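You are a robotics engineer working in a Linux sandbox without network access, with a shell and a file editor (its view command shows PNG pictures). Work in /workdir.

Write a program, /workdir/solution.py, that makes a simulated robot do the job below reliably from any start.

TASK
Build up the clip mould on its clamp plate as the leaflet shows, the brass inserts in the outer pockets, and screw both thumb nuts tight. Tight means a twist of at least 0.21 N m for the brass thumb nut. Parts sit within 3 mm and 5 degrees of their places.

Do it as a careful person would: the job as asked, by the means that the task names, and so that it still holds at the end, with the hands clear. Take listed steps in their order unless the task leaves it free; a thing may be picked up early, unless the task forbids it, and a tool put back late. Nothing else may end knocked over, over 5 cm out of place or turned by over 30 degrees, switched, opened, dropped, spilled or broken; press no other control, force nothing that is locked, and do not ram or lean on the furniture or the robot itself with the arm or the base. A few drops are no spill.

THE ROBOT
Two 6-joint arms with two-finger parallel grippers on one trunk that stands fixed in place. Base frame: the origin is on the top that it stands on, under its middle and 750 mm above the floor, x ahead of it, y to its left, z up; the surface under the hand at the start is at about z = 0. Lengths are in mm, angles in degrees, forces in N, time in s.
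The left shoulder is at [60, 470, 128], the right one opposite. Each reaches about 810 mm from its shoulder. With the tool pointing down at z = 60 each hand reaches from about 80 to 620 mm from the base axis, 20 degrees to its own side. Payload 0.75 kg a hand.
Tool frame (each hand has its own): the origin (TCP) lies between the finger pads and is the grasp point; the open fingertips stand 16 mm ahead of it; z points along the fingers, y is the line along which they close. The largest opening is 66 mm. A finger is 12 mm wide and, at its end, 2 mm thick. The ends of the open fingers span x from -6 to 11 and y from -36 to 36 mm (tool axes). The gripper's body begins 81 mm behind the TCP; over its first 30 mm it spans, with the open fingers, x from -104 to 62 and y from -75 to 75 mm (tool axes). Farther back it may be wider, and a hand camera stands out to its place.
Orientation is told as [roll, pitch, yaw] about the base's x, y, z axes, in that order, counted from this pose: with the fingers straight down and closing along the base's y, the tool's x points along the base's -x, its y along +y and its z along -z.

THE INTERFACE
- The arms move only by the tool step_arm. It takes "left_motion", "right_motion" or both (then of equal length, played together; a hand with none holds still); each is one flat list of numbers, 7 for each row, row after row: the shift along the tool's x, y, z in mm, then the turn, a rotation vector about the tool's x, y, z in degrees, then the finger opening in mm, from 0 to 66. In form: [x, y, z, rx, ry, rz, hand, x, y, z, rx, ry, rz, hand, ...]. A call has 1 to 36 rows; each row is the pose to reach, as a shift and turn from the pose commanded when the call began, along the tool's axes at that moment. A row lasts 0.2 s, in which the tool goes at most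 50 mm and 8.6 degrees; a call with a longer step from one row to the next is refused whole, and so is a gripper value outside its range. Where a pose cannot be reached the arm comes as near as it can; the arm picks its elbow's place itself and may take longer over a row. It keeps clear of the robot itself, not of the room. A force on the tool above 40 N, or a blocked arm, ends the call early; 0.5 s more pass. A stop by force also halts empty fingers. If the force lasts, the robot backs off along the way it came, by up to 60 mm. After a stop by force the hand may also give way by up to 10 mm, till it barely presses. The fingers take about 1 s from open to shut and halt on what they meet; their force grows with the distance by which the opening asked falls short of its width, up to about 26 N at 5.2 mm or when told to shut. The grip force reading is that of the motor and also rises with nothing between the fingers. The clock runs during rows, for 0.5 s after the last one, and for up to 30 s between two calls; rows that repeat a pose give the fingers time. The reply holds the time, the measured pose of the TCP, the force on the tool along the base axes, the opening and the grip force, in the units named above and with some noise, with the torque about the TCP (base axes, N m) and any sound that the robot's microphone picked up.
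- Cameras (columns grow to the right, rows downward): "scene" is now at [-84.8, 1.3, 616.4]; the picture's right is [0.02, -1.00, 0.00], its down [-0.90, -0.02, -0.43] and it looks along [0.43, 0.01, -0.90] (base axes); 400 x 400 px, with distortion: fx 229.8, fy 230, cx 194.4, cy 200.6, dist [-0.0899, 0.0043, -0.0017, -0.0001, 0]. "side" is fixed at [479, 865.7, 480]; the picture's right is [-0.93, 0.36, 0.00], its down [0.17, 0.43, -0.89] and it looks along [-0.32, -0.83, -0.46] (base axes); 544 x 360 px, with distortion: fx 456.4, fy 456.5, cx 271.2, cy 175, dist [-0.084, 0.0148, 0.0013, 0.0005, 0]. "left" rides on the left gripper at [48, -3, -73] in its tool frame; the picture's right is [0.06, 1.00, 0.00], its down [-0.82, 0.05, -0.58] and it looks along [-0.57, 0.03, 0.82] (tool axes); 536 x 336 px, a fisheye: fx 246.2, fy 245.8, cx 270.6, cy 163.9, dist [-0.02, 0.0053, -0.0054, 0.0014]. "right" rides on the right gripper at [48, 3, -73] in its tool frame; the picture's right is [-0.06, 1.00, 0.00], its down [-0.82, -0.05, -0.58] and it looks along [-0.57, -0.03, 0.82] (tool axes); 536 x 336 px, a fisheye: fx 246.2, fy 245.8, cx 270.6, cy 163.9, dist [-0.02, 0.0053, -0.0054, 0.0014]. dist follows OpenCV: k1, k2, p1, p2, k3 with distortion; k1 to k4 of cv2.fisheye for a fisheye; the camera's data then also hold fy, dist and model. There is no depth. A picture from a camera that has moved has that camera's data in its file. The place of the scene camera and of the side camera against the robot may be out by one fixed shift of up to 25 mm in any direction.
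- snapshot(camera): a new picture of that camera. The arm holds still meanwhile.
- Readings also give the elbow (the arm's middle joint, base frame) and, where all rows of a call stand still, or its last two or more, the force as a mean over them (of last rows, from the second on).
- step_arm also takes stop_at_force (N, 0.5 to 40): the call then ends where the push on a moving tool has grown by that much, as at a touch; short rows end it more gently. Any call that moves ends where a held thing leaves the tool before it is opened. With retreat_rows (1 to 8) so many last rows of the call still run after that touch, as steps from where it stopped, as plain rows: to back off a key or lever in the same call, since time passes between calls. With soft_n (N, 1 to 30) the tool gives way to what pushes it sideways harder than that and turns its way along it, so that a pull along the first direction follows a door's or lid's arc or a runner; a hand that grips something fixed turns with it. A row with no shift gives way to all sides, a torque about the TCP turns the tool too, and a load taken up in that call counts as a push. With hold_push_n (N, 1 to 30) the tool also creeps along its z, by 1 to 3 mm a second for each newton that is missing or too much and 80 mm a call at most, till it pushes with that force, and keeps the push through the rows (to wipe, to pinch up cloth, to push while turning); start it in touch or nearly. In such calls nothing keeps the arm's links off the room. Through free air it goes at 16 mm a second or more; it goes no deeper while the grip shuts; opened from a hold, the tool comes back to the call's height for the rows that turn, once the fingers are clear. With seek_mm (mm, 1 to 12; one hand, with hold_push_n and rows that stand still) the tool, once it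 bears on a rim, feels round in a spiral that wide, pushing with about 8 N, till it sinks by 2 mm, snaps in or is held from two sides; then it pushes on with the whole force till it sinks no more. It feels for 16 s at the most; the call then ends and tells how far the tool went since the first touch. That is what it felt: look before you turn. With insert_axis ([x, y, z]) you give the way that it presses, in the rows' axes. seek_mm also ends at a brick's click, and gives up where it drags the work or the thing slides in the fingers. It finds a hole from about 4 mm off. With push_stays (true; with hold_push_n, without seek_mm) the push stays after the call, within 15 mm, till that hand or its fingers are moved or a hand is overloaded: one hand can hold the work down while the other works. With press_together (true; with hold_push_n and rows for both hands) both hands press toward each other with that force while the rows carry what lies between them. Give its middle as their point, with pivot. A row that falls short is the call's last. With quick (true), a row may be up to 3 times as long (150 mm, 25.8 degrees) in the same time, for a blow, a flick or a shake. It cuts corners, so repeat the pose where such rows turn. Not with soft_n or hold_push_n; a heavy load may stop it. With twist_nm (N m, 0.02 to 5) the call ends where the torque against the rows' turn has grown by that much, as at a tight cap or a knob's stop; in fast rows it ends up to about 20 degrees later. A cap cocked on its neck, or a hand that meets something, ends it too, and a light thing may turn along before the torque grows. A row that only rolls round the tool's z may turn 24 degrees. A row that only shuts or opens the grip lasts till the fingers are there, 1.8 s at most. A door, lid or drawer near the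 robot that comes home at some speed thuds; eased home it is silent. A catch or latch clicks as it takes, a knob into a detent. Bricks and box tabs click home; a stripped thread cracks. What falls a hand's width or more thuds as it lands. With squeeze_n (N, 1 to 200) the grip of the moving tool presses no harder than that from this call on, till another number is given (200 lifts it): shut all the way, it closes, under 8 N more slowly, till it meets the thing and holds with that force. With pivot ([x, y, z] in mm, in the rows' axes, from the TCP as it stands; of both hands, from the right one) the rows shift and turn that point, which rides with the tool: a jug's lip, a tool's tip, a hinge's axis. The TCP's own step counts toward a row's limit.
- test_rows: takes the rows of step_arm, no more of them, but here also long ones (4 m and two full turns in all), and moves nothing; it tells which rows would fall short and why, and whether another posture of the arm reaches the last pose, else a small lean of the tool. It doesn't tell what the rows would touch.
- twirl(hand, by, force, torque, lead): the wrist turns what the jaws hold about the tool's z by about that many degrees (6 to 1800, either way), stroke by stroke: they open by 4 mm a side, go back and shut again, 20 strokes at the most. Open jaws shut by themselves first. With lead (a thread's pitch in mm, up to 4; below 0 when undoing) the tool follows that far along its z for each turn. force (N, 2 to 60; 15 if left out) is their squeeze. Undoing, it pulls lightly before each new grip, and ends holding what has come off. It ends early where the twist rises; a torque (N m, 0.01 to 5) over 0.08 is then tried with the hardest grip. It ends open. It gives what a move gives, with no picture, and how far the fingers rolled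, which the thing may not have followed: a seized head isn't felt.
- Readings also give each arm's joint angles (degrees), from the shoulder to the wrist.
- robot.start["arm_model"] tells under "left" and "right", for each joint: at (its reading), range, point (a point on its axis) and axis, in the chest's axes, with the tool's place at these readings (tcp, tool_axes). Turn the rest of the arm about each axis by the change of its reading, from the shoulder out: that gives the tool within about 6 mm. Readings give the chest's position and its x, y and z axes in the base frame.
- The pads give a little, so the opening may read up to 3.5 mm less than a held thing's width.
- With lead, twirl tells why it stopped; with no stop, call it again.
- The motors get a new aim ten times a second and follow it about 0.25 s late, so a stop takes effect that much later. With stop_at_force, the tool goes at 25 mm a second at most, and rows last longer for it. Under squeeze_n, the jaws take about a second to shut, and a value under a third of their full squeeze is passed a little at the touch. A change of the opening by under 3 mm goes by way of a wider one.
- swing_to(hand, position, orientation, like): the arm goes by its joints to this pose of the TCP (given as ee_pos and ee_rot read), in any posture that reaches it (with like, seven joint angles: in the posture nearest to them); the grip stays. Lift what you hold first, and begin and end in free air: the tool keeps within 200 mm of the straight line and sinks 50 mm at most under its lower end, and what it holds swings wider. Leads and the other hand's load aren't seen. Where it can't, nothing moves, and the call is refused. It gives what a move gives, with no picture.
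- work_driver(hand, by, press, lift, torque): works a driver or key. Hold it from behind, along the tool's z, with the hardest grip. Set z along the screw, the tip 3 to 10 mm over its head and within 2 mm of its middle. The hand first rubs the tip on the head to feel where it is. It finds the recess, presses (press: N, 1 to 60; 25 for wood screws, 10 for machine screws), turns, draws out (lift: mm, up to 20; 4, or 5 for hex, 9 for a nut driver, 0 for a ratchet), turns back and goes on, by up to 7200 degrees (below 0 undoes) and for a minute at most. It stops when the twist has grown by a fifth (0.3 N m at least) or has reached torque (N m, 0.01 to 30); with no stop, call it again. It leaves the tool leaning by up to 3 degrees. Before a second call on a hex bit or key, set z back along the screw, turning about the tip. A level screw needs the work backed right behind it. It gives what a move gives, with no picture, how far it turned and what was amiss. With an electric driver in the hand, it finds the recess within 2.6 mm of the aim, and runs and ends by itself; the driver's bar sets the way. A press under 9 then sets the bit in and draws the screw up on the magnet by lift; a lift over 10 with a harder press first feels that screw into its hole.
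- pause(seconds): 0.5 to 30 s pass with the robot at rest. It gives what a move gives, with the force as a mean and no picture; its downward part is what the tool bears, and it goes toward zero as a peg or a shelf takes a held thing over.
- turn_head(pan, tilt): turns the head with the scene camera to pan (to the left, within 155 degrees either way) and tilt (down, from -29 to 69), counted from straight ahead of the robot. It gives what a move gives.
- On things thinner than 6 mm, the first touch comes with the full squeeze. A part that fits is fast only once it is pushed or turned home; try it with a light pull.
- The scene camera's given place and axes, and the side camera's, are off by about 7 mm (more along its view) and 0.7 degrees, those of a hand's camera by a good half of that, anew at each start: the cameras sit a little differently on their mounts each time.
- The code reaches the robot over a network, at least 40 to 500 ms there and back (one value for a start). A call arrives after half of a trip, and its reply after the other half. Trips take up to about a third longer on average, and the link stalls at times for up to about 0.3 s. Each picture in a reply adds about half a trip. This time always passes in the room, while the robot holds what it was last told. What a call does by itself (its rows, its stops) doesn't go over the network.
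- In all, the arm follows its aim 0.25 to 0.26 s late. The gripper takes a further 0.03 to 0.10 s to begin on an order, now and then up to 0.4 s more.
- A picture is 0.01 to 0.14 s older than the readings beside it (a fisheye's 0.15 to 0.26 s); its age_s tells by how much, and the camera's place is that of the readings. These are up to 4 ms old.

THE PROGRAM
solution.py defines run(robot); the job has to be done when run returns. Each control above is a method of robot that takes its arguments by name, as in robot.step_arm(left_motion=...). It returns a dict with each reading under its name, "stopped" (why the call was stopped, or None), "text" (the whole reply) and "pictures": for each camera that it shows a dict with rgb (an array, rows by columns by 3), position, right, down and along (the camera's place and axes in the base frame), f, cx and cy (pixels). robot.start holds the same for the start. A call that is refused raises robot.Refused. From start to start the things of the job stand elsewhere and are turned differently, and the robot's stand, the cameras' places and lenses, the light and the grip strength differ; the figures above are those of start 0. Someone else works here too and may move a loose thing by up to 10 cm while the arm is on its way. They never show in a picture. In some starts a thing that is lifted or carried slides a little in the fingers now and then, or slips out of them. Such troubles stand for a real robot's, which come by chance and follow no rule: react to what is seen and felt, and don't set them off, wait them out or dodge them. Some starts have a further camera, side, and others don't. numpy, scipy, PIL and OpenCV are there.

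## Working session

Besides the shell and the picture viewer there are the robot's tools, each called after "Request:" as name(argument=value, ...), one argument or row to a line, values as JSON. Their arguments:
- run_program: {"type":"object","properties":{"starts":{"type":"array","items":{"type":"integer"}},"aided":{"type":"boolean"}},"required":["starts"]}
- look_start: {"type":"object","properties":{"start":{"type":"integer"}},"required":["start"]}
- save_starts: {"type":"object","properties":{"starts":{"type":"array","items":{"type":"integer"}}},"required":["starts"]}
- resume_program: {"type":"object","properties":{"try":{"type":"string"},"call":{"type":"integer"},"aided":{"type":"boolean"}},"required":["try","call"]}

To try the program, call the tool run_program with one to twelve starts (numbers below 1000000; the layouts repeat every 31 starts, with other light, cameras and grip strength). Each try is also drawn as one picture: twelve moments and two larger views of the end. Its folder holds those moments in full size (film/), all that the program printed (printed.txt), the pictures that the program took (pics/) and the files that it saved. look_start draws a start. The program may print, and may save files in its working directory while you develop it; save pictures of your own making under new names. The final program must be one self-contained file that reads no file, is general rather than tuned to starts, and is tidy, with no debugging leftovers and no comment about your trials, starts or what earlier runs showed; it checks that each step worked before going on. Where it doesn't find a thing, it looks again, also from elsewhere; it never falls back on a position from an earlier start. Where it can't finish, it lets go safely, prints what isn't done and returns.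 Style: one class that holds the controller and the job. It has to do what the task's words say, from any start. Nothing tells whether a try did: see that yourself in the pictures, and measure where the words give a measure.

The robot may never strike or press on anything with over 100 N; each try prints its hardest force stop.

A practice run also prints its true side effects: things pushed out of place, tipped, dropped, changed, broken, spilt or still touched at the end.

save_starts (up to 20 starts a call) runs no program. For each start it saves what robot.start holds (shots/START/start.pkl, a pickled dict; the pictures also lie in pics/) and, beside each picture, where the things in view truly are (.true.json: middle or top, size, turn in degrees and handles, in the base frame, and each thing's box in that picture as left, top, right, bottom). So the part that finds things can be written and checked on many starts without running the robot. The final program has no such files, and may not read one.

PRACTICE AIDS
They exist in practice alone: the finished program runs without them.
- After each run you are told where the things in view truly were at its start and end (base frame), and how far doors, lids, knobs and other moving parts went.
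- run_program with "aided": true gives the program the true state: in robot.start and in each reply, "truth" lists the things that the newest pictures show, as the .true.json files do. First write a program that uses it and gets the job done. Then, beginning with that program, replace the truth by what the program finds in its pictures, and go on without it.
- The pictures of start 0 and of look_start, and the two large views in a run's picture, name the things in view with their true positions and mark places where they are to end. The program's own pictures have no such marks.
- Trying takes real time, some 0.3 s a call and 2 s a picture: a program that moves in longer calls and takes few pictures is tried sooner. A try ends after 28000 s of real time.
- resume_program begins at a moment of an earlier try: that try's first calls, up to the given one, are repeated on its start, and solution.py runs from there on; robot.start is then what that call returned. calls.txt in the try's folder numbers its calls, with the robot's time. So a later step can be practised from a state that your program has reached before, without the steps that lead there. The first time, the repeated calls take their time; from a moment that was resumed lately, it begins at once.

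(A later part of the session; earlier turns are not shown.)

```bash
cd /workdir && ls && wc -l src/*.py *.py && cat src/a_head.py src/b_cam.py src/c_fit.py
```

```text
cstat.py
dbg.py
dev.py
exp.py
exp2.py
jl.py
mk.sh
mont.py
old
ov.py
pics
plot.py
runs
shots
sid.py
sid2.py
solution.py
src
start0
t_mould.py
up.py
v
    64 src/a_head.py
    80 src/b_cam.py
   228 src/c_fit.py
    34 src/d_hand.py
    69 src/e_kin.py
   121 src/f_parts.py
   106 src/g_find.py
   434 src/z_job.py
    27 cstat.py
    38 dbg.py
    59 dev.py
    76 exp.py
    12 exp2.py
    11 jl.py
    13 mont.py
    19 ov.py
    21 plot.py
    34 sid.py
    18 sid2.py
  1186 solution.py
     8 t_mould.py
     8 up.py
  2666 total
"""Builds up the clip mould on its clamp plate and tightens both thumb nuts.

Lengths are in mm, angles in degrees unless a name says otherwise; poses are 4 x 4 matrices.
The arms are soft and their readings only roughly true, so every grasp and every fit is
steered by the hand cameras: wire models of the parts are fitted to the edges in the pictures.
"""
from types import SimpleNamespace as Record

import cv2
import numpy as np
from scipy.spatial.transform import Rotation


# ---------------------------------------------------------------- poses

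def pose(position=(0, 0, 0), turn=(0, 0, 0)):
    """Pose from a position and a rotation vector."""
    T = np.eye(4)
    T[:3, :3] = cv2.Rodrigues(np.radians(np.asarray(turn, float)))[0]
    T[:3, 3] = position
    return T


def upright(x, y, z=0.0, yaw=0.0):
    return pose((x, y, z), (0, 0, yaw))


def inverse(T):
    out = np.eye(4)
    out[:3, :3] = T[:3, :3].T
    out[:3, 3] = -T[:3, :3].T @ T[:3, 3]
    return out


def twist(T):
    """Position and rotation vector of a pose, as six numbers."""
    R = T[:3, :3]
    axis = np.array([R[2, 1] - R[1, 2], R[0, 2] - R[2, 0], R[1, 0] - R[0, 1]]) / 2
    angle = np.degrees(np.arctan2(np.linalg.norm(axis), (np.trace(R) - 1) / 2))
    return np.concatenate([T[:3, 3], unit(axis) * angle])


def moved(T, points):
    return np.asarray(points, float) @ T[:3, :3].T + T[:3, 3]


def yaw_of(T):
    return np.degrees(np.arctan2(T[1, 0], T[0, 0]))


def tilt_of(T):
    return np.degrees(np.arccos(np.clip(abs(T[2, 2]), 0, 1)))


def wrap(angle, period=360.0):
    return (angle + period / 2) % period - period / 2


def unit(v):
    return v / (np.linalg.norm(v, axis=-1, keepdims=True) + 1e-12)


DOWN = pose(turn=(0, 180, 0))


# ---------------------------------------------------------------- cameras

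def make_view(picture):
    """A picture with its lens, its reported pose and its colour channels."""
    T = np.eye(4)
    u, _, vt = np.linalg.svd(np.array([picture["right"], picture["down"], picture["along"]], float).T)
    T[:3, :3], T[:3, 3] = u @ vt, picture["position"]
    rgb = np.asarray(picture["rgb"], np.float32)
    view = Record(T=T, rgb=rgb, f=np.array([picture["f"], picture.get("fy", picture["f"])], float),
                  c=np.array([picture["cx"], picture["cy"]], float),
                  k=np.r_[np.asarray(picture.get("dist", []), float), np.zeros(5)],
                  fisheye=picture.get("model") == "fisheye", clear=np.ones(rgb.shape[:2], np.uint8))
    if view.fisheye:
        rows, cols = np.indices(rgb.shape[:2])
        view.clear[np.hypot(cols - view.c[0], rows - view.c[1]) > 0.475 * rgb.shape[1]] = 0
    balance(view)
    return view


def balance(view, where=None):
    """Sets the channels (light, red-green, yellow-blue) so that the mat is a neutral 100."""
    pixels = view.rgb[(view.clear if where is None else where) > 0][::7]
    light = pixels.mean(1)
    grey = pixels[(np.ptp(pixels, axis=1) < 0.3 * light) & (light > 55) & (light < 200)]
    mat = np.median(grey if len(grey) > 100 else pixels, axis=0)
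    r, g, b = cv2.split(view.rgb * (100 / np.maximum(mat, 20)).astype(np.float32))
    view.chan = cv2.merge([(r + g + b) / 3, r - g, (r + g) / 2 - b])


def project(view, points):
    """Pixels of points that are given in the camera's frame."""
    x, y, z = points[..., 0], points[..., 1], points[..., 2]
    k = view.k
    if view.fisheye:
        r = np.hypot(x, y) + 1e-9
        t = np.arctan2(r, z)
        s = np.minimum(t * t, 2.0)
        g = t * (1 + s * (k[0] + s * (k[1] + s * (k[2] + s * k[3])))) / r
        return np.stack([x * g, y * g], -1) * view.f + view.c
    z = np.maximum(z, 1e-3)
    x, y = x / z, y / z
    s = np.minimum(x * x + y * y, 3.0)
    g = 1 + s * (k[0] + s * (k[1] + s * k[4]))
    return np.stack([x * g + 2 * k[2] * x * y + k[3] * (s + 2 * x * x),
                     y * g + k[2] * (s + 2 * y * y) + 2 * k[3] * x * y], -1) * view.f + view.c


def rays(view, pixels):
    """Unit directions, in the camera's frame, of pixels."""
    pixels = np.asarray(pixels, float)
    ideal = (pixels - view.c) / view.f
    for _ in range(12):
        if view.fisheye:
            t = np.linalg.norm(ideal, axis=-1, keepdims=True) + 1e-9
            ray = np.concatenate([ideal / t * np.sin(t), np.cos(t)], -1)
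        else:
            ray = np.concatenate([ideal, np.ones_like(ideal[..., :1])], -1)
        ideal = ideal + (pixels - project(view, ray)) / view.f
    return unit(ray)


def on_level(view, camera, pixels, z):
    """Where the rays through pixels meet the level z."""
    ray = rays(view, pixels) @ camera[:3, :3].T
    return camera[:3, 3] + ray * ((z - camera[2, 3]) / np.minimum(ray[..., 2], -1e-3))[..., None]


def lookup(image, pixels):
    return cv2.remap(image, pixels[..., 0].astype(np.float32), pixels[..., 1].astype(np.float32),
                     cv2.INTER_LINEAR, borderMode=cv2.BORDER_REPLICATE)


def in_sight(view, pixels, margin=3):
    rows, cols = view.clear.shape
    u, v = pixels[..., 0], pixels[..., 1]
    inside = (u > margin) & (u < cols - 1 - margin) & (v > margin) & (v < rows - 1 - margin)
    return inside & (view.clear[np.clip(v + 0.5, 0, rows - 1).astype(int),
                                np.clip(u + 0.5, 0, cols - 1).astype(int)] > 0)


# ---------------------------------------------------------------- wire models
# A model is a list of items. An edge point is a row of: place (3), direction along the edge (3),
# direction across it to the side that is expected darker (3), whether that is known, and weight.

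def line(a, b, dark=None, weight=1.0, step=2.5):
    a, b = np.asarray(a, float), np.asarray(b, float)
    length = np.linalg.norm(b - a)
    count = max(2, int(length / step))
    rows = np.zeros((count, 11))
    rows[:, :3] = a + (b - a) * np.linspace(1.2 / length, 1 - 1.2 / length, count)[:, None]
    rows[:, 3:6] = (b - a) / length
    rows[:, 6:10] = 0 if dark is None else (*dark, 1)
    rows[:, 10] = weight
    return [Record(edge=rows)]


def circle(x, y, z, radius, dark=0, weight=1.0):
    """dark: +1 where the outside is darker, -1 where the inside is, 0 where unknown."""
    a = np.linspace(0, 2 * np.pi, int(np.clip(radius * 4, 12, 56)), endpoint=False)
    out = np.c_[np.cos(a), np.sin(a), 0 * a]
    return [Record(edge=np.c_[out * radius + (x, y, z), -out[:, 1], out[:, 0], 0 * a, out * dark,
                              np.full_like(a, abs(dark)), np.full_like(a, weight)])]


def frame(x, y, z, length, width, dark=0, weight=1.0, step=2.5):
    corners = np.array([(1, 1), (-1, 1), (-1, -1), (1, -1), (1, 1)]) * (length / 2, width / 2) + (x, y)
    outs = [(0, 1, 0), (-1, 0, 0), (0, -1, 0), (1, 0, 0)]
    return [item for a, b, out in zip(corners, corners[1:], outs)
            for item in line((*a, z), (*b, z), np.multiply(out, dark) if dark else None, weight, step)]


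def block(length, width, low, high, dark=0, foot=0.5, step=2.5):
    """A box on the z axis; foot weighs its lower edges against those of its top."""
    items = [Record(box=np.array([(-length / 2, -width / 2, low), (length / 2, width / 2, high)]))]
    items += frame(0, 0, high, length, width, dark, 1.0, step)
    if foot:
        items += frame(0, 0, low, length, width, 0, foot, step)
        for x in (-length / 2, length / 2):
            for y in (-width / 2, width / 2):
                items += line((x, y, low), (x, y, high), None, foot, step)
    return items


def post(x, y, radius, low, high, dark=0, top=1.0, side=0.5, foot=0.0):
    """An upright cylinder, with the weights of its top rim, its flanks and its lower rim."""
    items = [Record(post=(x, y, radius, low, high), weight=side)]
    if top:
        items += circle(x, y, high, radius, dark, top)
    if foot:
        items += circle(x, y, low, radius, 0, foot)
    return items


def model(items, rest=pose()):
    """Packs items for fitting; rest is their pose in the model's frame."""
    edges = [item.edge for item in items if hasattr(item, "edge")]
    posts = [(*item.post, item.weight) for item in items if hasattr(item, "post")]
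    return Record(edges=np.vstack(edges), group=np.repeat(np.arange(len(edges)), [len(e) for e in edges]),
                  boxes=[item.box for item in items if hasattr(item, "box")], posts=posts, rest=rest)


def hidden(shape, points, eye, grow=-0.2):
    """Which points (in the shape's frame) the shape hides from the eye."""
    ray = eye - points
    ray[np.abs(ray) < 1e-9] = 1e-9
    out = np.zeros(len(points), bool)
    for low, high in shape.boxes:
        a, b = (low - grow - points) / ray, (high + grow - points) / ray
        out |= np.maximum(np.minimum(a, b).max(1), 0) < np.minimum(np.maximum(a, b).min(1), 1)
    square = (ray[:, :2] ** 2).sum(1)
    for x, y, radius, low, high, _ in shape.posts:
        off = points[:, :2] - (x, y)
        mid = -(off * ray[:, :2]).sum(1) / square
        half = np.sqrt(np.maximum(mid ** 2 - ((off ** 2).sum(1) - (radius + grow) ** 2) / square, 0))
        a, b = (low - grow - points[:, 2]) / ray[:, 2], (high + grow - points[:, 2]) / ray[:, 2]
        out |= (np.maximum(np.maximum(mid - half, np.minimum(a, b)), 0)
                < np.minimum(np.minimum(mid + half, np.maximum(a, b)), 1))
    return out


def outline(view, shape, T, others=()):
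    """The edge points of a shape at T (camera frame) that can be seen; others are (shape, pose) in the way."""
    T = T @ shape.rest
    eye = inverse(T)[:3, 3]
    rows, groups = [shape.edges], [shape.group]
    for x, y, radius, low, high, weight in shape.posts:
        off = eye[:2] - (x, y)
        if weight and np.hypot(*off) > 1.5 * radius and high - low > 3:
            for side in (-1, 1):
                a = np.arctan2(off[1], off[0]) + side * np.arccos(radius / np.hypot(*off))
                foot = (x + radius * np.cos(a), y + radius * np.sin(a))
                rows.append(line((*foot, low), (*foot, high), None, weight)[0].edge)
                groups.append(np.full(len(rows[-1]), 1000 + len(rows)))
    rows, groups = np.vstack(rows), np.concatenate(groups)
    points = moved(T, rows[:, :3])
    pixels = project(view, points)
    keep = in_sight(view, pixels) & (points[:, 2] > 5)
    keep[keep] = ~hidden(shape, rows[keep, :3], eye)
    for other, place in others:
        back = inverse(place @ other.rest)
        keep[keep] = ~hidden(other, moved(back, points[keep]), back[:3, 3], 1.0)
    rows, groups, points, pixels = rows[keep], groups[keep], points[keep], pixels[keep]
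    along = project(view, points + 0.1 * rows[:, 3:6] @ T[:3, :3].T) - pixels
    size = np.linalg.norm(along, axis=1) * 10 * np.linalg.norm(points, axis=1) / view.f[0]
    along = unit(along)
    normal = np.c_[-along[:, 1], along[:, 0]]
    across = project(view, points + 0.1 * rows[:, 6:9] @ T[:3, :3].T) - pixels
    normal[(across * normal).sum(1) < 0] *= -1
    weight = rows[:, 10] * np.clip(size * 1.5, 0, 1)
    if 0 < len(rows) < 1500:
        gap = pixels[:, None] - pixels[None]
        crowded = ((np.abs((gap * normal[:, None]).sum(2)) < 2.2) & (np.abs((gap * along[:, None]).sum(2)) < 3)
                   & (groups[:, None] != groups[None]) & (rows[:, 10][None] >= rows[:, 10][:, None])).any(1)
        weight[crowded] *= 0.3
    return Record(points=moved(shape.rest, rows[:, :3]), pixels=pixels, normal=normal, signed=rows[:, 9] > 0, weight=weight)


def edge_strength(view, seen, offsets):
    """How much of a fitting edge lies at each offset along the normal of each edge point."""
    along = np.c_[-seen.normal[:, 1], seen.normal[:, 0]]
    pad = np.r_[offsets[0] + np.arange(-4, 0) / 2, offsets, offsets[-1] + np.arange(1, 5) / 2]
    grid = seen.pixels[:, None] + pad[None, :, None] * seen.normal[:, None]
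    profile = sum(lookup(view.chan, grid + s * along[:, None]) for s in (-1, 0, 1)) / 3
    taps = np.arange(-4, 5) / 2
    taps = taps * np.exp(-taps ** 2 / 1.1)
    taps /= (taps * np.arange(-4, 5) / 2).sum()
    slope = sum(t * profile[:, i:i + len(offsets)] for i, t in enumerate(taps))
    light = np.where(seen.signed[:, None], np.minimum(slope[..., 0], 0), slope[..., 0])
    strength = np.sqrt(light ** 2 + 0.6 * (slope[..., 1:] ** 2).sum(2))
    return strength * in_sight(view, grid[:, 4:-4], 1)


def edge_candidates(view, seen, reach):
    """Offsets and merits of the four best edges near each edge point."""
    offsets = np.arange(-reach, reach + 0.1, 0.5)
    s = edge_strength(view, seen, offsets)
    left, mid, right = s[:, :-2], s[:, 1:-1], s[:, 2:]
    peak = (mid > left) & (mid >= right) & (mid > 2.5) & (left > 0) & (right > 0)
    where = offsets[1:-1] + 0.25 * (left - right) / np.minimum(left - 2 * mid + right, -1e-6)
    merit = peak * np.minimum(mid / 8, 1) * (mid / (s.max(1, keepdims=True) + 1e-6)) ** 0.5
    best = np.argsort(-merit, axis=1)[:, :4]
    return np.take_along_axis(where, best, 1), np.take_along_axis(merit, best, 1)


def pixel_jacobian(view, seen, T):
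    """How each edge point moves along its normal with the six numbers of a small move of the shape."""
    base = project(view, moved(T, seen.points))
    columns = []
    for step in np.eye(6) * 0.01:
        shifted = project(view, moved(T @ pose(step[:3], step[3:]), seen.points))
        columns.append(((shifted - base) * seen.normal).sum(1) / 0.01)
    return np.array(columns).T


def fit(view, shape, start, prior, doubt, others=(), reaches=(5, 3, 2)):
    """Fits a shape's pose in the camera's frame to the edges in a view.

    doubt is the covariance of the prior pose. The result has the pose, its covariance, the share
    of the visible outline that was found, and how far it strays from the prior.
    """
    stiffness = np.linalg.inv(doubt)
    T, result = start, Record(T=prior, cov=doubt, share=0.0, count=0.0, rms=1.0, stray=0.0)
    for reach in reaches:
        seen = outline(view, shape, T, others)
        if len(seen.points) < 8:
            return result
        where, merit = edge_candidates(view, seen, reach)
        J, off, step = pixel_jacobian(view, seen, T), twist(inverse(prior) @ T), np.zeros(6)
        for scale in np.geomspace(max(0.6 * reach, 1.0), max(0.2 * reach, 0.7), 6):
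            miss = where - (J @ step)[:, None]
            vote = merit / (1 + (miss / scale) ** 2) ** 2
            pick = vote.argmax(1)[:, None]
            miss, vote = np.take_along_axis(miss, pick, 1)[:, 0], np.take_along_axis(vote, pick, 1)[:, 0]
            w = 0.5 * vote * seen.weight / scale ** 2
            H = J.T @ (J * w[:, None]) + stiffness
            step = step + np.linalg.solve(H, J.T @ (w * miss) - stiffness @ (off + step))
        T = T @ pose(step[:3], step[3:])
        good = seen.weight * (np.abs(miss) < 1.0) * (vote > 0.08)
        result = Record(T=T, cov=np.linalg.inv(H), share=good.sum() / seen.weight.sum(), count=good.sum(),
                        rms=np.sqrt((good * miss ** 2).sum() / max(good.sum(), 1e-6)),
                        stray=np.sqrt((off + step) @ stiffness @ (off + step)))
    return result


def search(view, shape, start, span, turns, others=(), keep=3):
    """The poses near start, within span (x, y, z of the shape) and at these turns, that suit the edges best."""
    if not hasattr(view, "slopes"):
        smooth = cv2.GaussianBlur(view.chan, (0, 0), 1.3) * np.float32([1, 0.8, 0.8])
        view.slopes = [cv2.Sobel(smooth, cv2.CV_32F, *d, scale=1 / 8) for d in ((1, 0), (0, 1))]
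    found = []
    for turn in turns:
        T = start @ pose(turn=turn)
        seen = outline(view, shape, T, others)
        if len(seen.points) < 8:
            continue
        some = slice(None, None, 1 + len(seen.points) // 160)
        points, pixels = moved(T, seen.points[some]), seen.pixels[some]
        normal, weight = seen.normal[some].astype(np.float32), seen.weight[some]
        shift = np.array([project(view, points + axis) - pixels for axis in start[:3, :3].T])
        pace = 1.7 / np.maximum(np.sqrt((shift ** 2).sum(2).mean(1)), 0.05)
        axes = [np.linspace(-s, s, 2 * min(int(s / p + 0.5), 22) + 1) if s > p / 2 else [0.0]
                for s, p in zip(span, pace)]
        grid = np.stack(np.meshgrid(*axes), -1).reshape(-1, 3)
        at = pixels + np.einsum("ga,anp->gnp", grid, shift)
        slope = sum(lookup(s, at) * normal[:, i, None] for i, s in enumerate(view.slopes))
        light = np.where(seen.signed[some], np.minimum(slope[..., 0], 0), slope[..., 0])
        strength = np.sqrt(light ** 2 + (slope[..., 1:] ** 2).sum(2))
        merit = np.where(in_sight(view, at, 1), strength / (strength + 4), 0.25)
        score = merit @ weight / weight.sum()
        for _ in range(keep):
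            best = score.argmax()
            if score[best] > 0:
                found.append((score[best], start @ pose(grid[best], turn)))
            score[np.abs((grid - grid[best]) / pace).max(1) < 2.5] = 0
    return [T for _, T in sorted(found, key=lambda item: -item[0])[:keep]]


def locate(view, shape, prior, doubt, others=()):
    """Searches as far about the prior pose as its covariance asks for, and gives the best fit."""
    doubt = np.diag(np.square(doubt)) if np.ndim(doubt) == 1 else doubt
    spread = np.sqrt(np.diag(doubt))
    tips = [(-1.2 * s, 0, 1.2 * s) if s > 1.8 else (0,) for s in spread[3:5]]
    yaws = np.arange(-int(spread[5] / 2), int(spread[5] / 2) + 1) * 4.0
    turns = [(a, b, yaw) for a in tips[0] for b in tips[1] for yaw in yaws]
    starts = search(view, shape, prior, 2.5 * spread[:3] + 1, turns, others, 2 + len(turns) // 5)
    fits = [fit(view, shape, T, prior, doubt, others) for T in [prior] + starts]
    return max(fits, key=lambda result: result.share - 0.2 * result.rms - 0.003 * result.stray ** 2)
```

```bash
cd /workdir && cat src/d_hand.py src/e_kin.py
```

```text
# ---------------------------------------------------------------- the fingers, in the tool's frame

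PAD_X, TIP_Z = 3.6, 15.5     # middle of a finger tip, and how far it stands ahead of the TCP
FINGER_HULLS = (
    [(9, -0.3, 15.5), (-1.5, -0.3, 15.5), (10.5, 2, 12.5), (19, 22, -32), (21, 5, -44), (-27, 6.5, -53), (-27, 24, -53)],
    [(28.5, 5, -47), (28.5, 25, -47), (24, 25, -38), (24, 5, -38), (22, 32, -75), (22, 4, -75), (-27, 6.5, -53),
     (-27, 7, -70)])


def finger_model(opening):
    items = []
    for side in (-1, 1):
        def point(x, y, z):
            return x, side * (y + opening / 2), z
        items += line(point(8.2, 0, 15.05), point(-1.1, -0.06, 14.95), (0, side, -1), step=1.2)
        items += line(point(-1.42, 0.09, 12.3), point(-23.53, 6.34, -45.85), (-1, side, 0))
        items += line(point(10.02, 1.14, 12.35), point(15.41, 13.91, -15.6), (-1, -side, 0), step=1.5)
    return model(items)


def mask_fingers(view, mount, opening):
    """Takes the fingers out of a view; mount is the camera's pose in the tool's frame."""
    cover = np.zeros_like(view.clear)
    share = np.linspace(0, 1, 5)[:, None, None, None]
    for side in (-1, 1):
        for hull in FINGER_HULLS:
            corners = (np.array(hull) + (0, opening / 2, 0)) * (1, side, 1)
            points = (corners[:, None] * share + corners[None] * (1 - share)).reshape(-1, 3)
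            pixels = project(view, moved(inverse(mount), points))
            cv2.fillConvexPoly(cover, cv2.convexHull(np.round(pixels).astype(np.int32)), 1)
    view.clear[cv2.dilate(cover, np.ones((3, 3), np.uint8)) > 0] = 0
    balance(view)


# ---------------------------------------------------------------- arm kinematics

JOINTS = [0, 1, 3, 4, 5, 6]
EASY_REACH, LONGEST_REACH = 588.0, 596.0        # from shoulder to wrist


def arm_chain(description, chest):
    home = np.eye(4)
    home[:3, :3] = Rotation.from_matrix(np.array(description["tool_axes"]).T).as_matrix()
    home[:3, 3] = np.add(description["tcp"], chest)
    pick = {key: np.array(description[key], float)[JOINTS] for key in ("at", "range", "point", "axis")}
    return Record(at=pick["at"], limits=pick["range"], points=pick["point"] + chest, axes=unit(pick["axis"]), home=home)


def forward(chain, q):
    """The tool's pose at joint angles q, and how it moves (base axes, mm and degrees) per degree of each."""
    T, axes, points = np.eye(4), [], []
    for point, axis, angle in zip(chain.points, chain.axes, q - chain.at):
        axes.append(T[:3, :3] @ axis)
        points.append(moved(T, point))
        turn = pose(turn=axis * angle)
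        turn[:3, 3] = point - turn[:3, :3] @ point
        T = T @ turn
    T = T @ chain.home
    return T, np.c_[np.radians(np.cross(axes, T[:3, 3] - np.array(points))), axes].T


def solve(kinematics, goal, q):
    """Joint angles near q that put the tool at goal, and how far they fall short."""
    q, scale = np.array(q, float), np.array([1, 1, 1, 4, 4, 4])
    for _ in range(40):
        T, J = kinematics(q)
        miss = np.r_[goal[:3, 3] - T[:3, 3], twist(goal @ inverse(T))[3:]] * scale
        if np.abs(miss).max() < 0.005:
            break
        J = J * scale[:, None]
        step = np.linalg.solve(J.T @ J + 0.01 * np.eye(6), J.T @ miss)
        q += step * min(1, 20 / np.abs(step).max())
    return q, np.linalg.norm(miss)


def leaned(chain, T, reach=EASY_REACH):
    """The tool's pose T, leaned outward about the finger tips as far as it takes to bring the wrist within reach."""
    wrist, tips = moved(inverse(chain.home), chain.points[4]), moved(T, (0, 0, TIP_Z))
    axis = unit(np.cross(tips - chain.points[1], (0, 0, 1)))
    for angle in np.arange(0, 45, 0.25):
        out = pose(tips, axis * angle) @ pose(-tips) @ T
        if np.linalg.norm(moved(out, wrist) - chain.points[1]) < reach:
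            break
    return out


# What is unknown about an arm, with its spread: the joints' zeros, their sag, the arm's foot, the
# camera's mount, and a rest that changes from place to place.
ZEROS, SAG, FOOT, MOUNT, REST = slice(0, 6), slice(6, 9), slice(9, 15), slice(15, 21), slice(21, 27)
ARM_SPREAD = np.array([2, 1, 1, 2.5, 2.5, 2.5] + [0.6, 0.6, 0.6] + [1, 1, 1.5, 0.2, 0.2, 0.01]
                      + [0.6, 0.6, 0.8, 0.3, 0.3, 0.3] + [0.6, 0.6, 0.8, 0.2, 0.2, 0.15])
MOULD, PART = slice(54, 57), slice(57, 60)       # x, y and yaw of the mould and of the part that is looked at


def true_tool(chain, errors, q):
    """Like forward, for an arm with these errors."""
    lean, stretch = np.sin(np.radians([q[1], q[1] + q[2]])) - (0.4, 0.9)
    a, b, c = errors[SAG]
    T, J = forward(chain, q + errors[ZEROS] + (0, a * lean + b * stretch, c * stretch, 0, 0, 0))
    foot = pose(chain.points[0])
    T = foot @ pose(*errors[FOOT].reshape(2, 3)) @ inverse(foot) @ T
    return pose(T[:3, 3]) @ pose(*errors[REST].reshape(2, 3)) @ pose(-T[:3, 3]) @ T, J
```

```bash
cd /workdir && cat src/f_parts.py src/g_find.py
```

```text
# ---------------------------------------------------------------- the kit
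# Each part has its origin in the middle of its underside, with x along the mould's length.

PLATE_TOP, PILLAR_TOP, STUD_TOP, STUD_X = 16.0, 87.5, 112.3, 66.0
THREAD_START, NUT_SEAT, PITCH = 104.5, 95.0, 1.5
BOTH = (-1, 1)

# Colours against the mat: red-green and yellow-blue per light, and the least and the most light.
MAT, WOOD, WHITE, BRIGHT = (0, 0, 55, 128), (0.3, 0.5, 80, 190), (0.03, 0.05, 150, 400), (0.04, 0.04, 122, 400)


def clamp_plate_items():
    items = block(214.5, 91, 1.6, PLATE_TOP, foot=0.3, step=4)
    for a in BOTH:
        items += post(a * STUD_X, 0, 5.8, PLATE_TOP, PILLAR_TOP, top=0, foot=0.3)
        items += post(a * STUD_X, 0, 4.67, PILLAR_TOP, STUD_TOP)
        items += post(a * 29, a * 19, 3.85, PLATE_TOP, 32, top=0.5, side=0.3, foot=0.3)
        for b in BOTH:
            items += post(a * 96, b * 34, 5.15, PLATE_TOP, 18.7, -1, side=0, foot=0.5)
            items += post(a * STUD_X, b * 19, 3.05, PLATE_TOP, 22, top=0.3, side=0.3, foot=0.3)
    return items


def spacer_items():
    return (block(26, 56, 0, 34, foot=0.7) + circle(0, 0, 34, 6.3, -1)
            + circle(0, 19, 34, 3.3, -1) + circle(0, -19, 34, 3.3, -1))


def ejector_items():
    items = block(100, 56, 0, 9.5)
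    for a in BOTH:
        items += circle(a * 29, a * 19, 9.5, 4.3, -1) + post(0, a * 20, 3, 9.5, 51.5, foot=0.3)
        items += post(a * 17, 0, 2, 9.5, 58, foot=0.3) + post(a * 41, 0, 2, 9.5, 58, foot=0.3)
    return items


def core_items():
    items = block(160, 56, 0, 18, 1, foot=0.3, step=3)
    for a in BOTH:
        items += circle(a * STUD_X, 0, 18, 6.15, -1) + circle(0, a * 20, 18, 3.6, -1)
        items += frame(a * 17, 0, 18, 21, 35) + frame(a * 41, 0, 18, 21, 35)
    return items


def cover_items():
    return block(160, 56, 0, 22, 1, foot=0.3, step=3) + [
        item for x in (-STUD_X, 0, STUD_X) for item in circle(x, 0, 22, 6.15, -1)]


def insert_items():
    return block(20, 34, 0, 16, foot=0.7, step=1.5) + circle(0, 0, 16, 2.9, -1, 0.5)


def tube_items(radius, bore, low, high):
    return post(0, 0, radius, low, high, side=1, foot=0.5) + circle(0, 0, high, bore, -1)


def bush_items():
    return (post(0, 0, 12, 10.5, 23, top=0, side=1, foot=0.7) + circle(0, 0, 24.5, 10.9)
            + circle(0, 0, 24.5, 2.3, -1) + post(0, 0, 5.8, 0, 10.5, top=0, side=1, foot=0.7))


def stand_items():
    items = block(152, 44, 0, 4, foot=0, step=3) + block(26, 26, 4, 18, foot=0) + circle(0, 0, 18, 6, -1)
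    return items + [Record(box=np.array([(a * 52 - 7, -13, 4), (a * 52 + 7, 13, 13)])) for a in BOTH]


def shifted(items, offset):
    out = []
    for item in items:
        if hasattr(item, "edge"):
            out.append(Record(edge=item.edge + np.r_[offset, np.zeros(8)]))
        elif hasattr(item, "box"):
            out.append(Record(box=item.box + offset))
        else:
            out.append(Record(post=np.add(item.post, (*offset[:2], 0, offset[2], offset[2])), weight=item.weight))
    return out


def kind(name, items, size, colour, round_=False, tips=0.0, catches=(), seats=(), weight=0.0):
    """tips: height of the finger tips on the part; catches: heights at which it can catch on its way down."""
    out = Record(name=name, items=items, shape=model(items), size=np.array(size, float), colour=colour, round=round_,
                 tips=tips, catches=catches, seats=[np.array(seat, float) for seat in seats], weight=weight, stances=[])
    add_stance(out, pose(), size, 0 if round_ else 180)
    return out


def add_stance(part, rest, size, period, ground=MAT):
    """A way in which a part can rest on the table; period is the turn after which it looks the same."""
    part.stances.append(Record(kind=part, rest=rest, shape=model(part.items, rest), size=np.array(size, float),
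                               period=period, ground=ground))


CLAMP_PLATE = kind("clamp plate", clamp_plate_items(), (214.5, 91, STUD_TOP), (0, -0.03, 70, 170))
STAND = kind("stand", stand_items(), (152, 44, 18), WOOD)
SPACER = kind("spacer", spacer_items(), (26, 56, 34), (-0.28, -0.72, 55, 130), False,
              18, (STUD_TOP, PILLAR_TOP, 22), [(a * STUD_X, 0, 16) for a in BOTH], 0.1)
EJECTOR = kind("ejector plate", ejector_items(), (100, 56, 58), (1.34, 0.8, 45, 110), False,
               3, (32,), [(0, 0, 16)], 0.15)
SPRING = kind("spring", tube_items(7, 3.8, 0, 23), (14, 14, 23), (0.22, 0.72, 80, 190), True,
              12, (67.5,), [(0, a * 20, 25.5) for a in BOTH])
CORE = kind("core plate", core_items(), (160, 56, 18), BRIGHT, False,
            4, (STUD_TOP, PILLAR_TOP, 74, 67.5), [(0, 0, 50)], 0.35)
BRASS_INSERT = kind("brass insert", insert_items(), (20, 34, 16), (0.25, 0.59, 70, 200), False,
                    10, (74, 68), [(a * 41, 0, 60) for a in BOTH])
BLACK_INSERT = kind("black insert", insert_items(), (20, 34, 16), (0.02, 0, 35, 125), False,
                    10, (74, 68), [(a * 17, 0, 60) for a in BOTH])
COVER = kind("cover plate", cover_items(), (160, 56, 22), BRIGHT, False,
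             7, (STUD_TOP, PILLAR_TOP, 76), [(0, 0, 68)], 0.45)
BUSH = kind("sprue bush", bush_items(), (24, 24, 24.5), (0.53, 0.58, 65, 150), True, 14, (90,), [(0, 0, 78.5)])
RING = kind("locating ring", tube_items(24, 12.2, 0, 10), (48, 48, 10), BRIGHT, True, 2.5, (104,), [(0, 0, 90)])
WASHER = kind("washer", tube_items(13, 5.4, 0, 5), (26, 26, 5), (0.08, 0.08, 20, 62), True,
              1, (STUD_TOP,), [(a * STUD_X, 0, 90) for a in BOTH])
NUT = kind("thumb nut", tube_items(15, 5, 5.5, 17), (30, 30, 17), (0.38, 0.91, 65, 170), True,
           7, (STUD_TOP,), [(a * STUD_X, 0, THREAD_START) for a in BOTH])
add_stance(WASHER, pose((0, 0, 13)), (26, 26, 18), 0, WOOD)
add_stance(BUSH, pose((-12.25, 0, 12), (0, 90, 0)), (24.5, 24, 24), 360)
add_stance(SPRING, pose((-11.5, 0, 7), (0, 90, 0)), (23, 14, 14), 180)
ORDER = [SPACER, EJECTOR, SPRING, CORE, BRASS_INSERT, BLACK_INSERT, COVER, BUSH, RING, WASHER, NUT]


# ---------------------------------------------------------------- finding things on the table

TABLE = np.array([(-20, -640), (720, 700)], float)      # the part of the table that is searched


def likeness(chan, colour):
    light = np.maximum(chan[..., 0], 20)
    red, yellow, darkest, lightest = colour
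    off = ((chan[..., 1] / light - red) ** 2 + (chan[..., 2] / light - yellow) ** 2
           ) / (0.09 + 0.1 * np.hypot(red, yellow)) ** 2
    off += (np.maximum(np.maximum(darkest - light, light - lightest), 0) / 10) ** 2
    return np.exp(-off / 2).astype(np.float32)


def colour_at(view, points, colour):
    """How like a colour a view is at points in the base frame, and which of them it shows."""
    pixels = project(view, moved(inverse(view.T), points))
    return likeness(lookup(view.chan, pixels[None])[0], colour), in_sight(view, pixels)


def ground_plan(view, steepest=55):
    """The view redrawn on the table's level, with the directions of its edges as doubled angles."""
    eye = view.T[:3, 3]
    cell, reach = max(1.05 * eye[2] / view.f[0], 0.9), eye[2] * np.tan(np.radians(steepest))
    low, high = np.maximum(eye[:2] - reach, TABLE[0]), np.minimum(eye[:2] + reach, TABLE[1])
    xy = np.stack(np.meshgrid(*(np.arange(a, b, cell) for a, b in zip(low, high))), -1)
    pixels = project(view, moved(inverse(view.T), np.dstack([xy, 0 * xy[..., 0]])))
    seen = in_sight(view, pixels) & (np.linalg.norm(xy - eye[:2], axis=2) < reach)
    x, y, width, height = cv2.boundingRect(seen.astype(np.uint8))
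    if min(width, height) < 10:
        return None
    xy, pixels, seen = (a[y:y + height, x:x + width] for a in (xy, pixels, seen))
    chan = lookup(view.chan, pixels)
    smooth = cv2.GaussianBlur(chan, (0, 0), 0.8)
    dx, dy = (cv2.Sobel(smooth, cv2.CV_32F, *d, scale=1 / 8) for d in ((1, 0), (0, 1)))
    size = np.sqrt((dx ** 2 + dy ** 2).sum(2)) + 1e-3
    edges = np.dstack([(dx ** 2 - dy ** 2).sum(2), (2 * dx * dy).sum(2)]) * (seen / size / (size + 5))[..., None]
    return Record(xy=xy, cell=cell, chan=chan, seen=seen, edges=edges.astype(np.float32))


def pattern(shape):
    """The edges of a shape's main level as seen from straight above: places, directions, weights, level."""
    if not hasattr(shape, "pattern"):
        sky = Record(f=np.full(2, 2000.0), c=np.full(2, 300.0), k=np.zeros(5), fisheye=False, clear=np.ones((600, 600)))
        seen = outline(sky, shape, inverse(pose((0, 0, 2000), (180, 0, 0))))
        z = seen.points[:, 2]
        level = z[((np.abs(z[:, None] - z) < 3) @ seen.weight).argmax()]
        keep = np.abs(z - level) < 4
        shape.pattern = (seen.points[keep, :2], np.arctan2(-seen.normal[keep, 1], seen.normal[keep, 0]),
                         seen.weight[keep] / seen.weight[keep].sum(), level)
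    return shape.pattern


def guesses(view, plan, stance, most=4):
    """The places on the table where the edges and the colours suit a stance best."""
    points, angles, weights, level = pattern(stance.shape)
    eye = view.T[:3, 3]
    swell = eye[2] / (eye[2] - level)
    points = points * swell / plan.cell
    radius, narrow = int(np.linalg.norm(points, axis=1).max()) + 3, int(0.7 * stance.size[:2].min() / plan.cell)
    colour = likeness(plan.chan, stance.kind.colour) * plan.seen
    x, y, width, height = cv2.boundingRect((cv2.blur(colour, (narrow, narrow)) > 0.25).astype(np.uint8))
    if not width:
        return []
    image = cv2.copyMakeBorder(np.dstack([plan.edges, colour]), *[radius] * 4, cv2.BORDER_CONSTANT)
    image = image[y:y + height + 2 * radius, x:x + width + 2 * radius]
    yaws = np.linspace(0, stance.period, int(stance.period * radius / 170) + 1, endpoint=False)
    scores = []
    for yaw in np.radians(yaws):
        at = np.round(points @ [[np.cos(yaw), np.sin(yaw)], [-np.sin(yaw), np.cos(yaw)]]).astype(np.int32) + radius
        edges, face = np.zeros((2 * radius + 1,) * 2 + (2,), np.float32), np.zeros((2 * radius + 1,) * 2, np.float32)
        np.add.at(edges, (at[:, 1], at[:, 0]), np.c_[np.cos(2 * (angles + yaw)), np.sin(2 * (angles + yaw))] * weights[:, None])
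        cv2.fillConvexPoly(face, cv2.convexHull(at), 1)
        scores.append(cv2.matchTemplate(image, np.dstack([edges, face * (0.4 / face.sum())]), cv2.TM_CCORR))
    score, best, found = np.max(scores, axis=0), np.argmax(scores, axis=0), []
    while len(found) < most and score.max() > 0.5:
        row, col = np.unravel_index(score.argmax(), score.shape)
        middle = eye[:2] + (plan.xy[y + row, x + col] - eye[:2]) / swell
        found.append((score[row, col], upright(*middle, 0, yaws[best[row, col]])))
        cv2.circle(score, (int(col), int(row)), narrow, 0, -1)
    return found


def rim(stance, grow, z):
    """Points round a stance's footprint, so far outside it."""
    a = np.linspace(0, 2 * np.pi, 32, endpoint=False)
    way = np.c_[np.cos(a), np.sin(a)]
    if stance.period:
        way /= np.abs(way).max(1, keepdims=True)
    return np.c_[way * (stance.size[:2] / 2 + grow), np.full(32, z)]


def verify(view, stance, place, others=(), spread=1.0):
    """Fits a stance near a place, and weighs its edges, its colour and the ground round it."""
    prior = inverse(view.T) @ place
    doubt = np.diag(np.square([4, 4, 2.5 * spread, spread, spread, 6 if stance.period else 0.01]))
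    found = fit(view, stance.shape, prior, prior, doubt, others, (3, 2))
    T, level = view.T @ found.T, pattern(stance.shape)[3]
    face, shown = colour_at(view, moved(T, rim(stance, -0.13 * stance.size[:2].min(), level)), stance.kind.colour)
    ground, open_ = colour_at(view, moved(T, rim(stance, 5 + 0.1 * level, level)), stance.ground)
    return Record(kind=stance.kind, stance=stance, T=upright(*T[:2, 3], 0, yaw_of(T)), share=found.share,
                  merit=found.count * (2 - 1 / max(found.share, 0.01)), shown=shown.mean(), rms=found.rms,
                  face=face[shown].sum() / max(shown.sum(), 1), ground=ground[open_].sum() / max(open_.sum(), 1),
                  distance=np.linalg.norm(found.T[:3, 3]), stray=found.stray)
```

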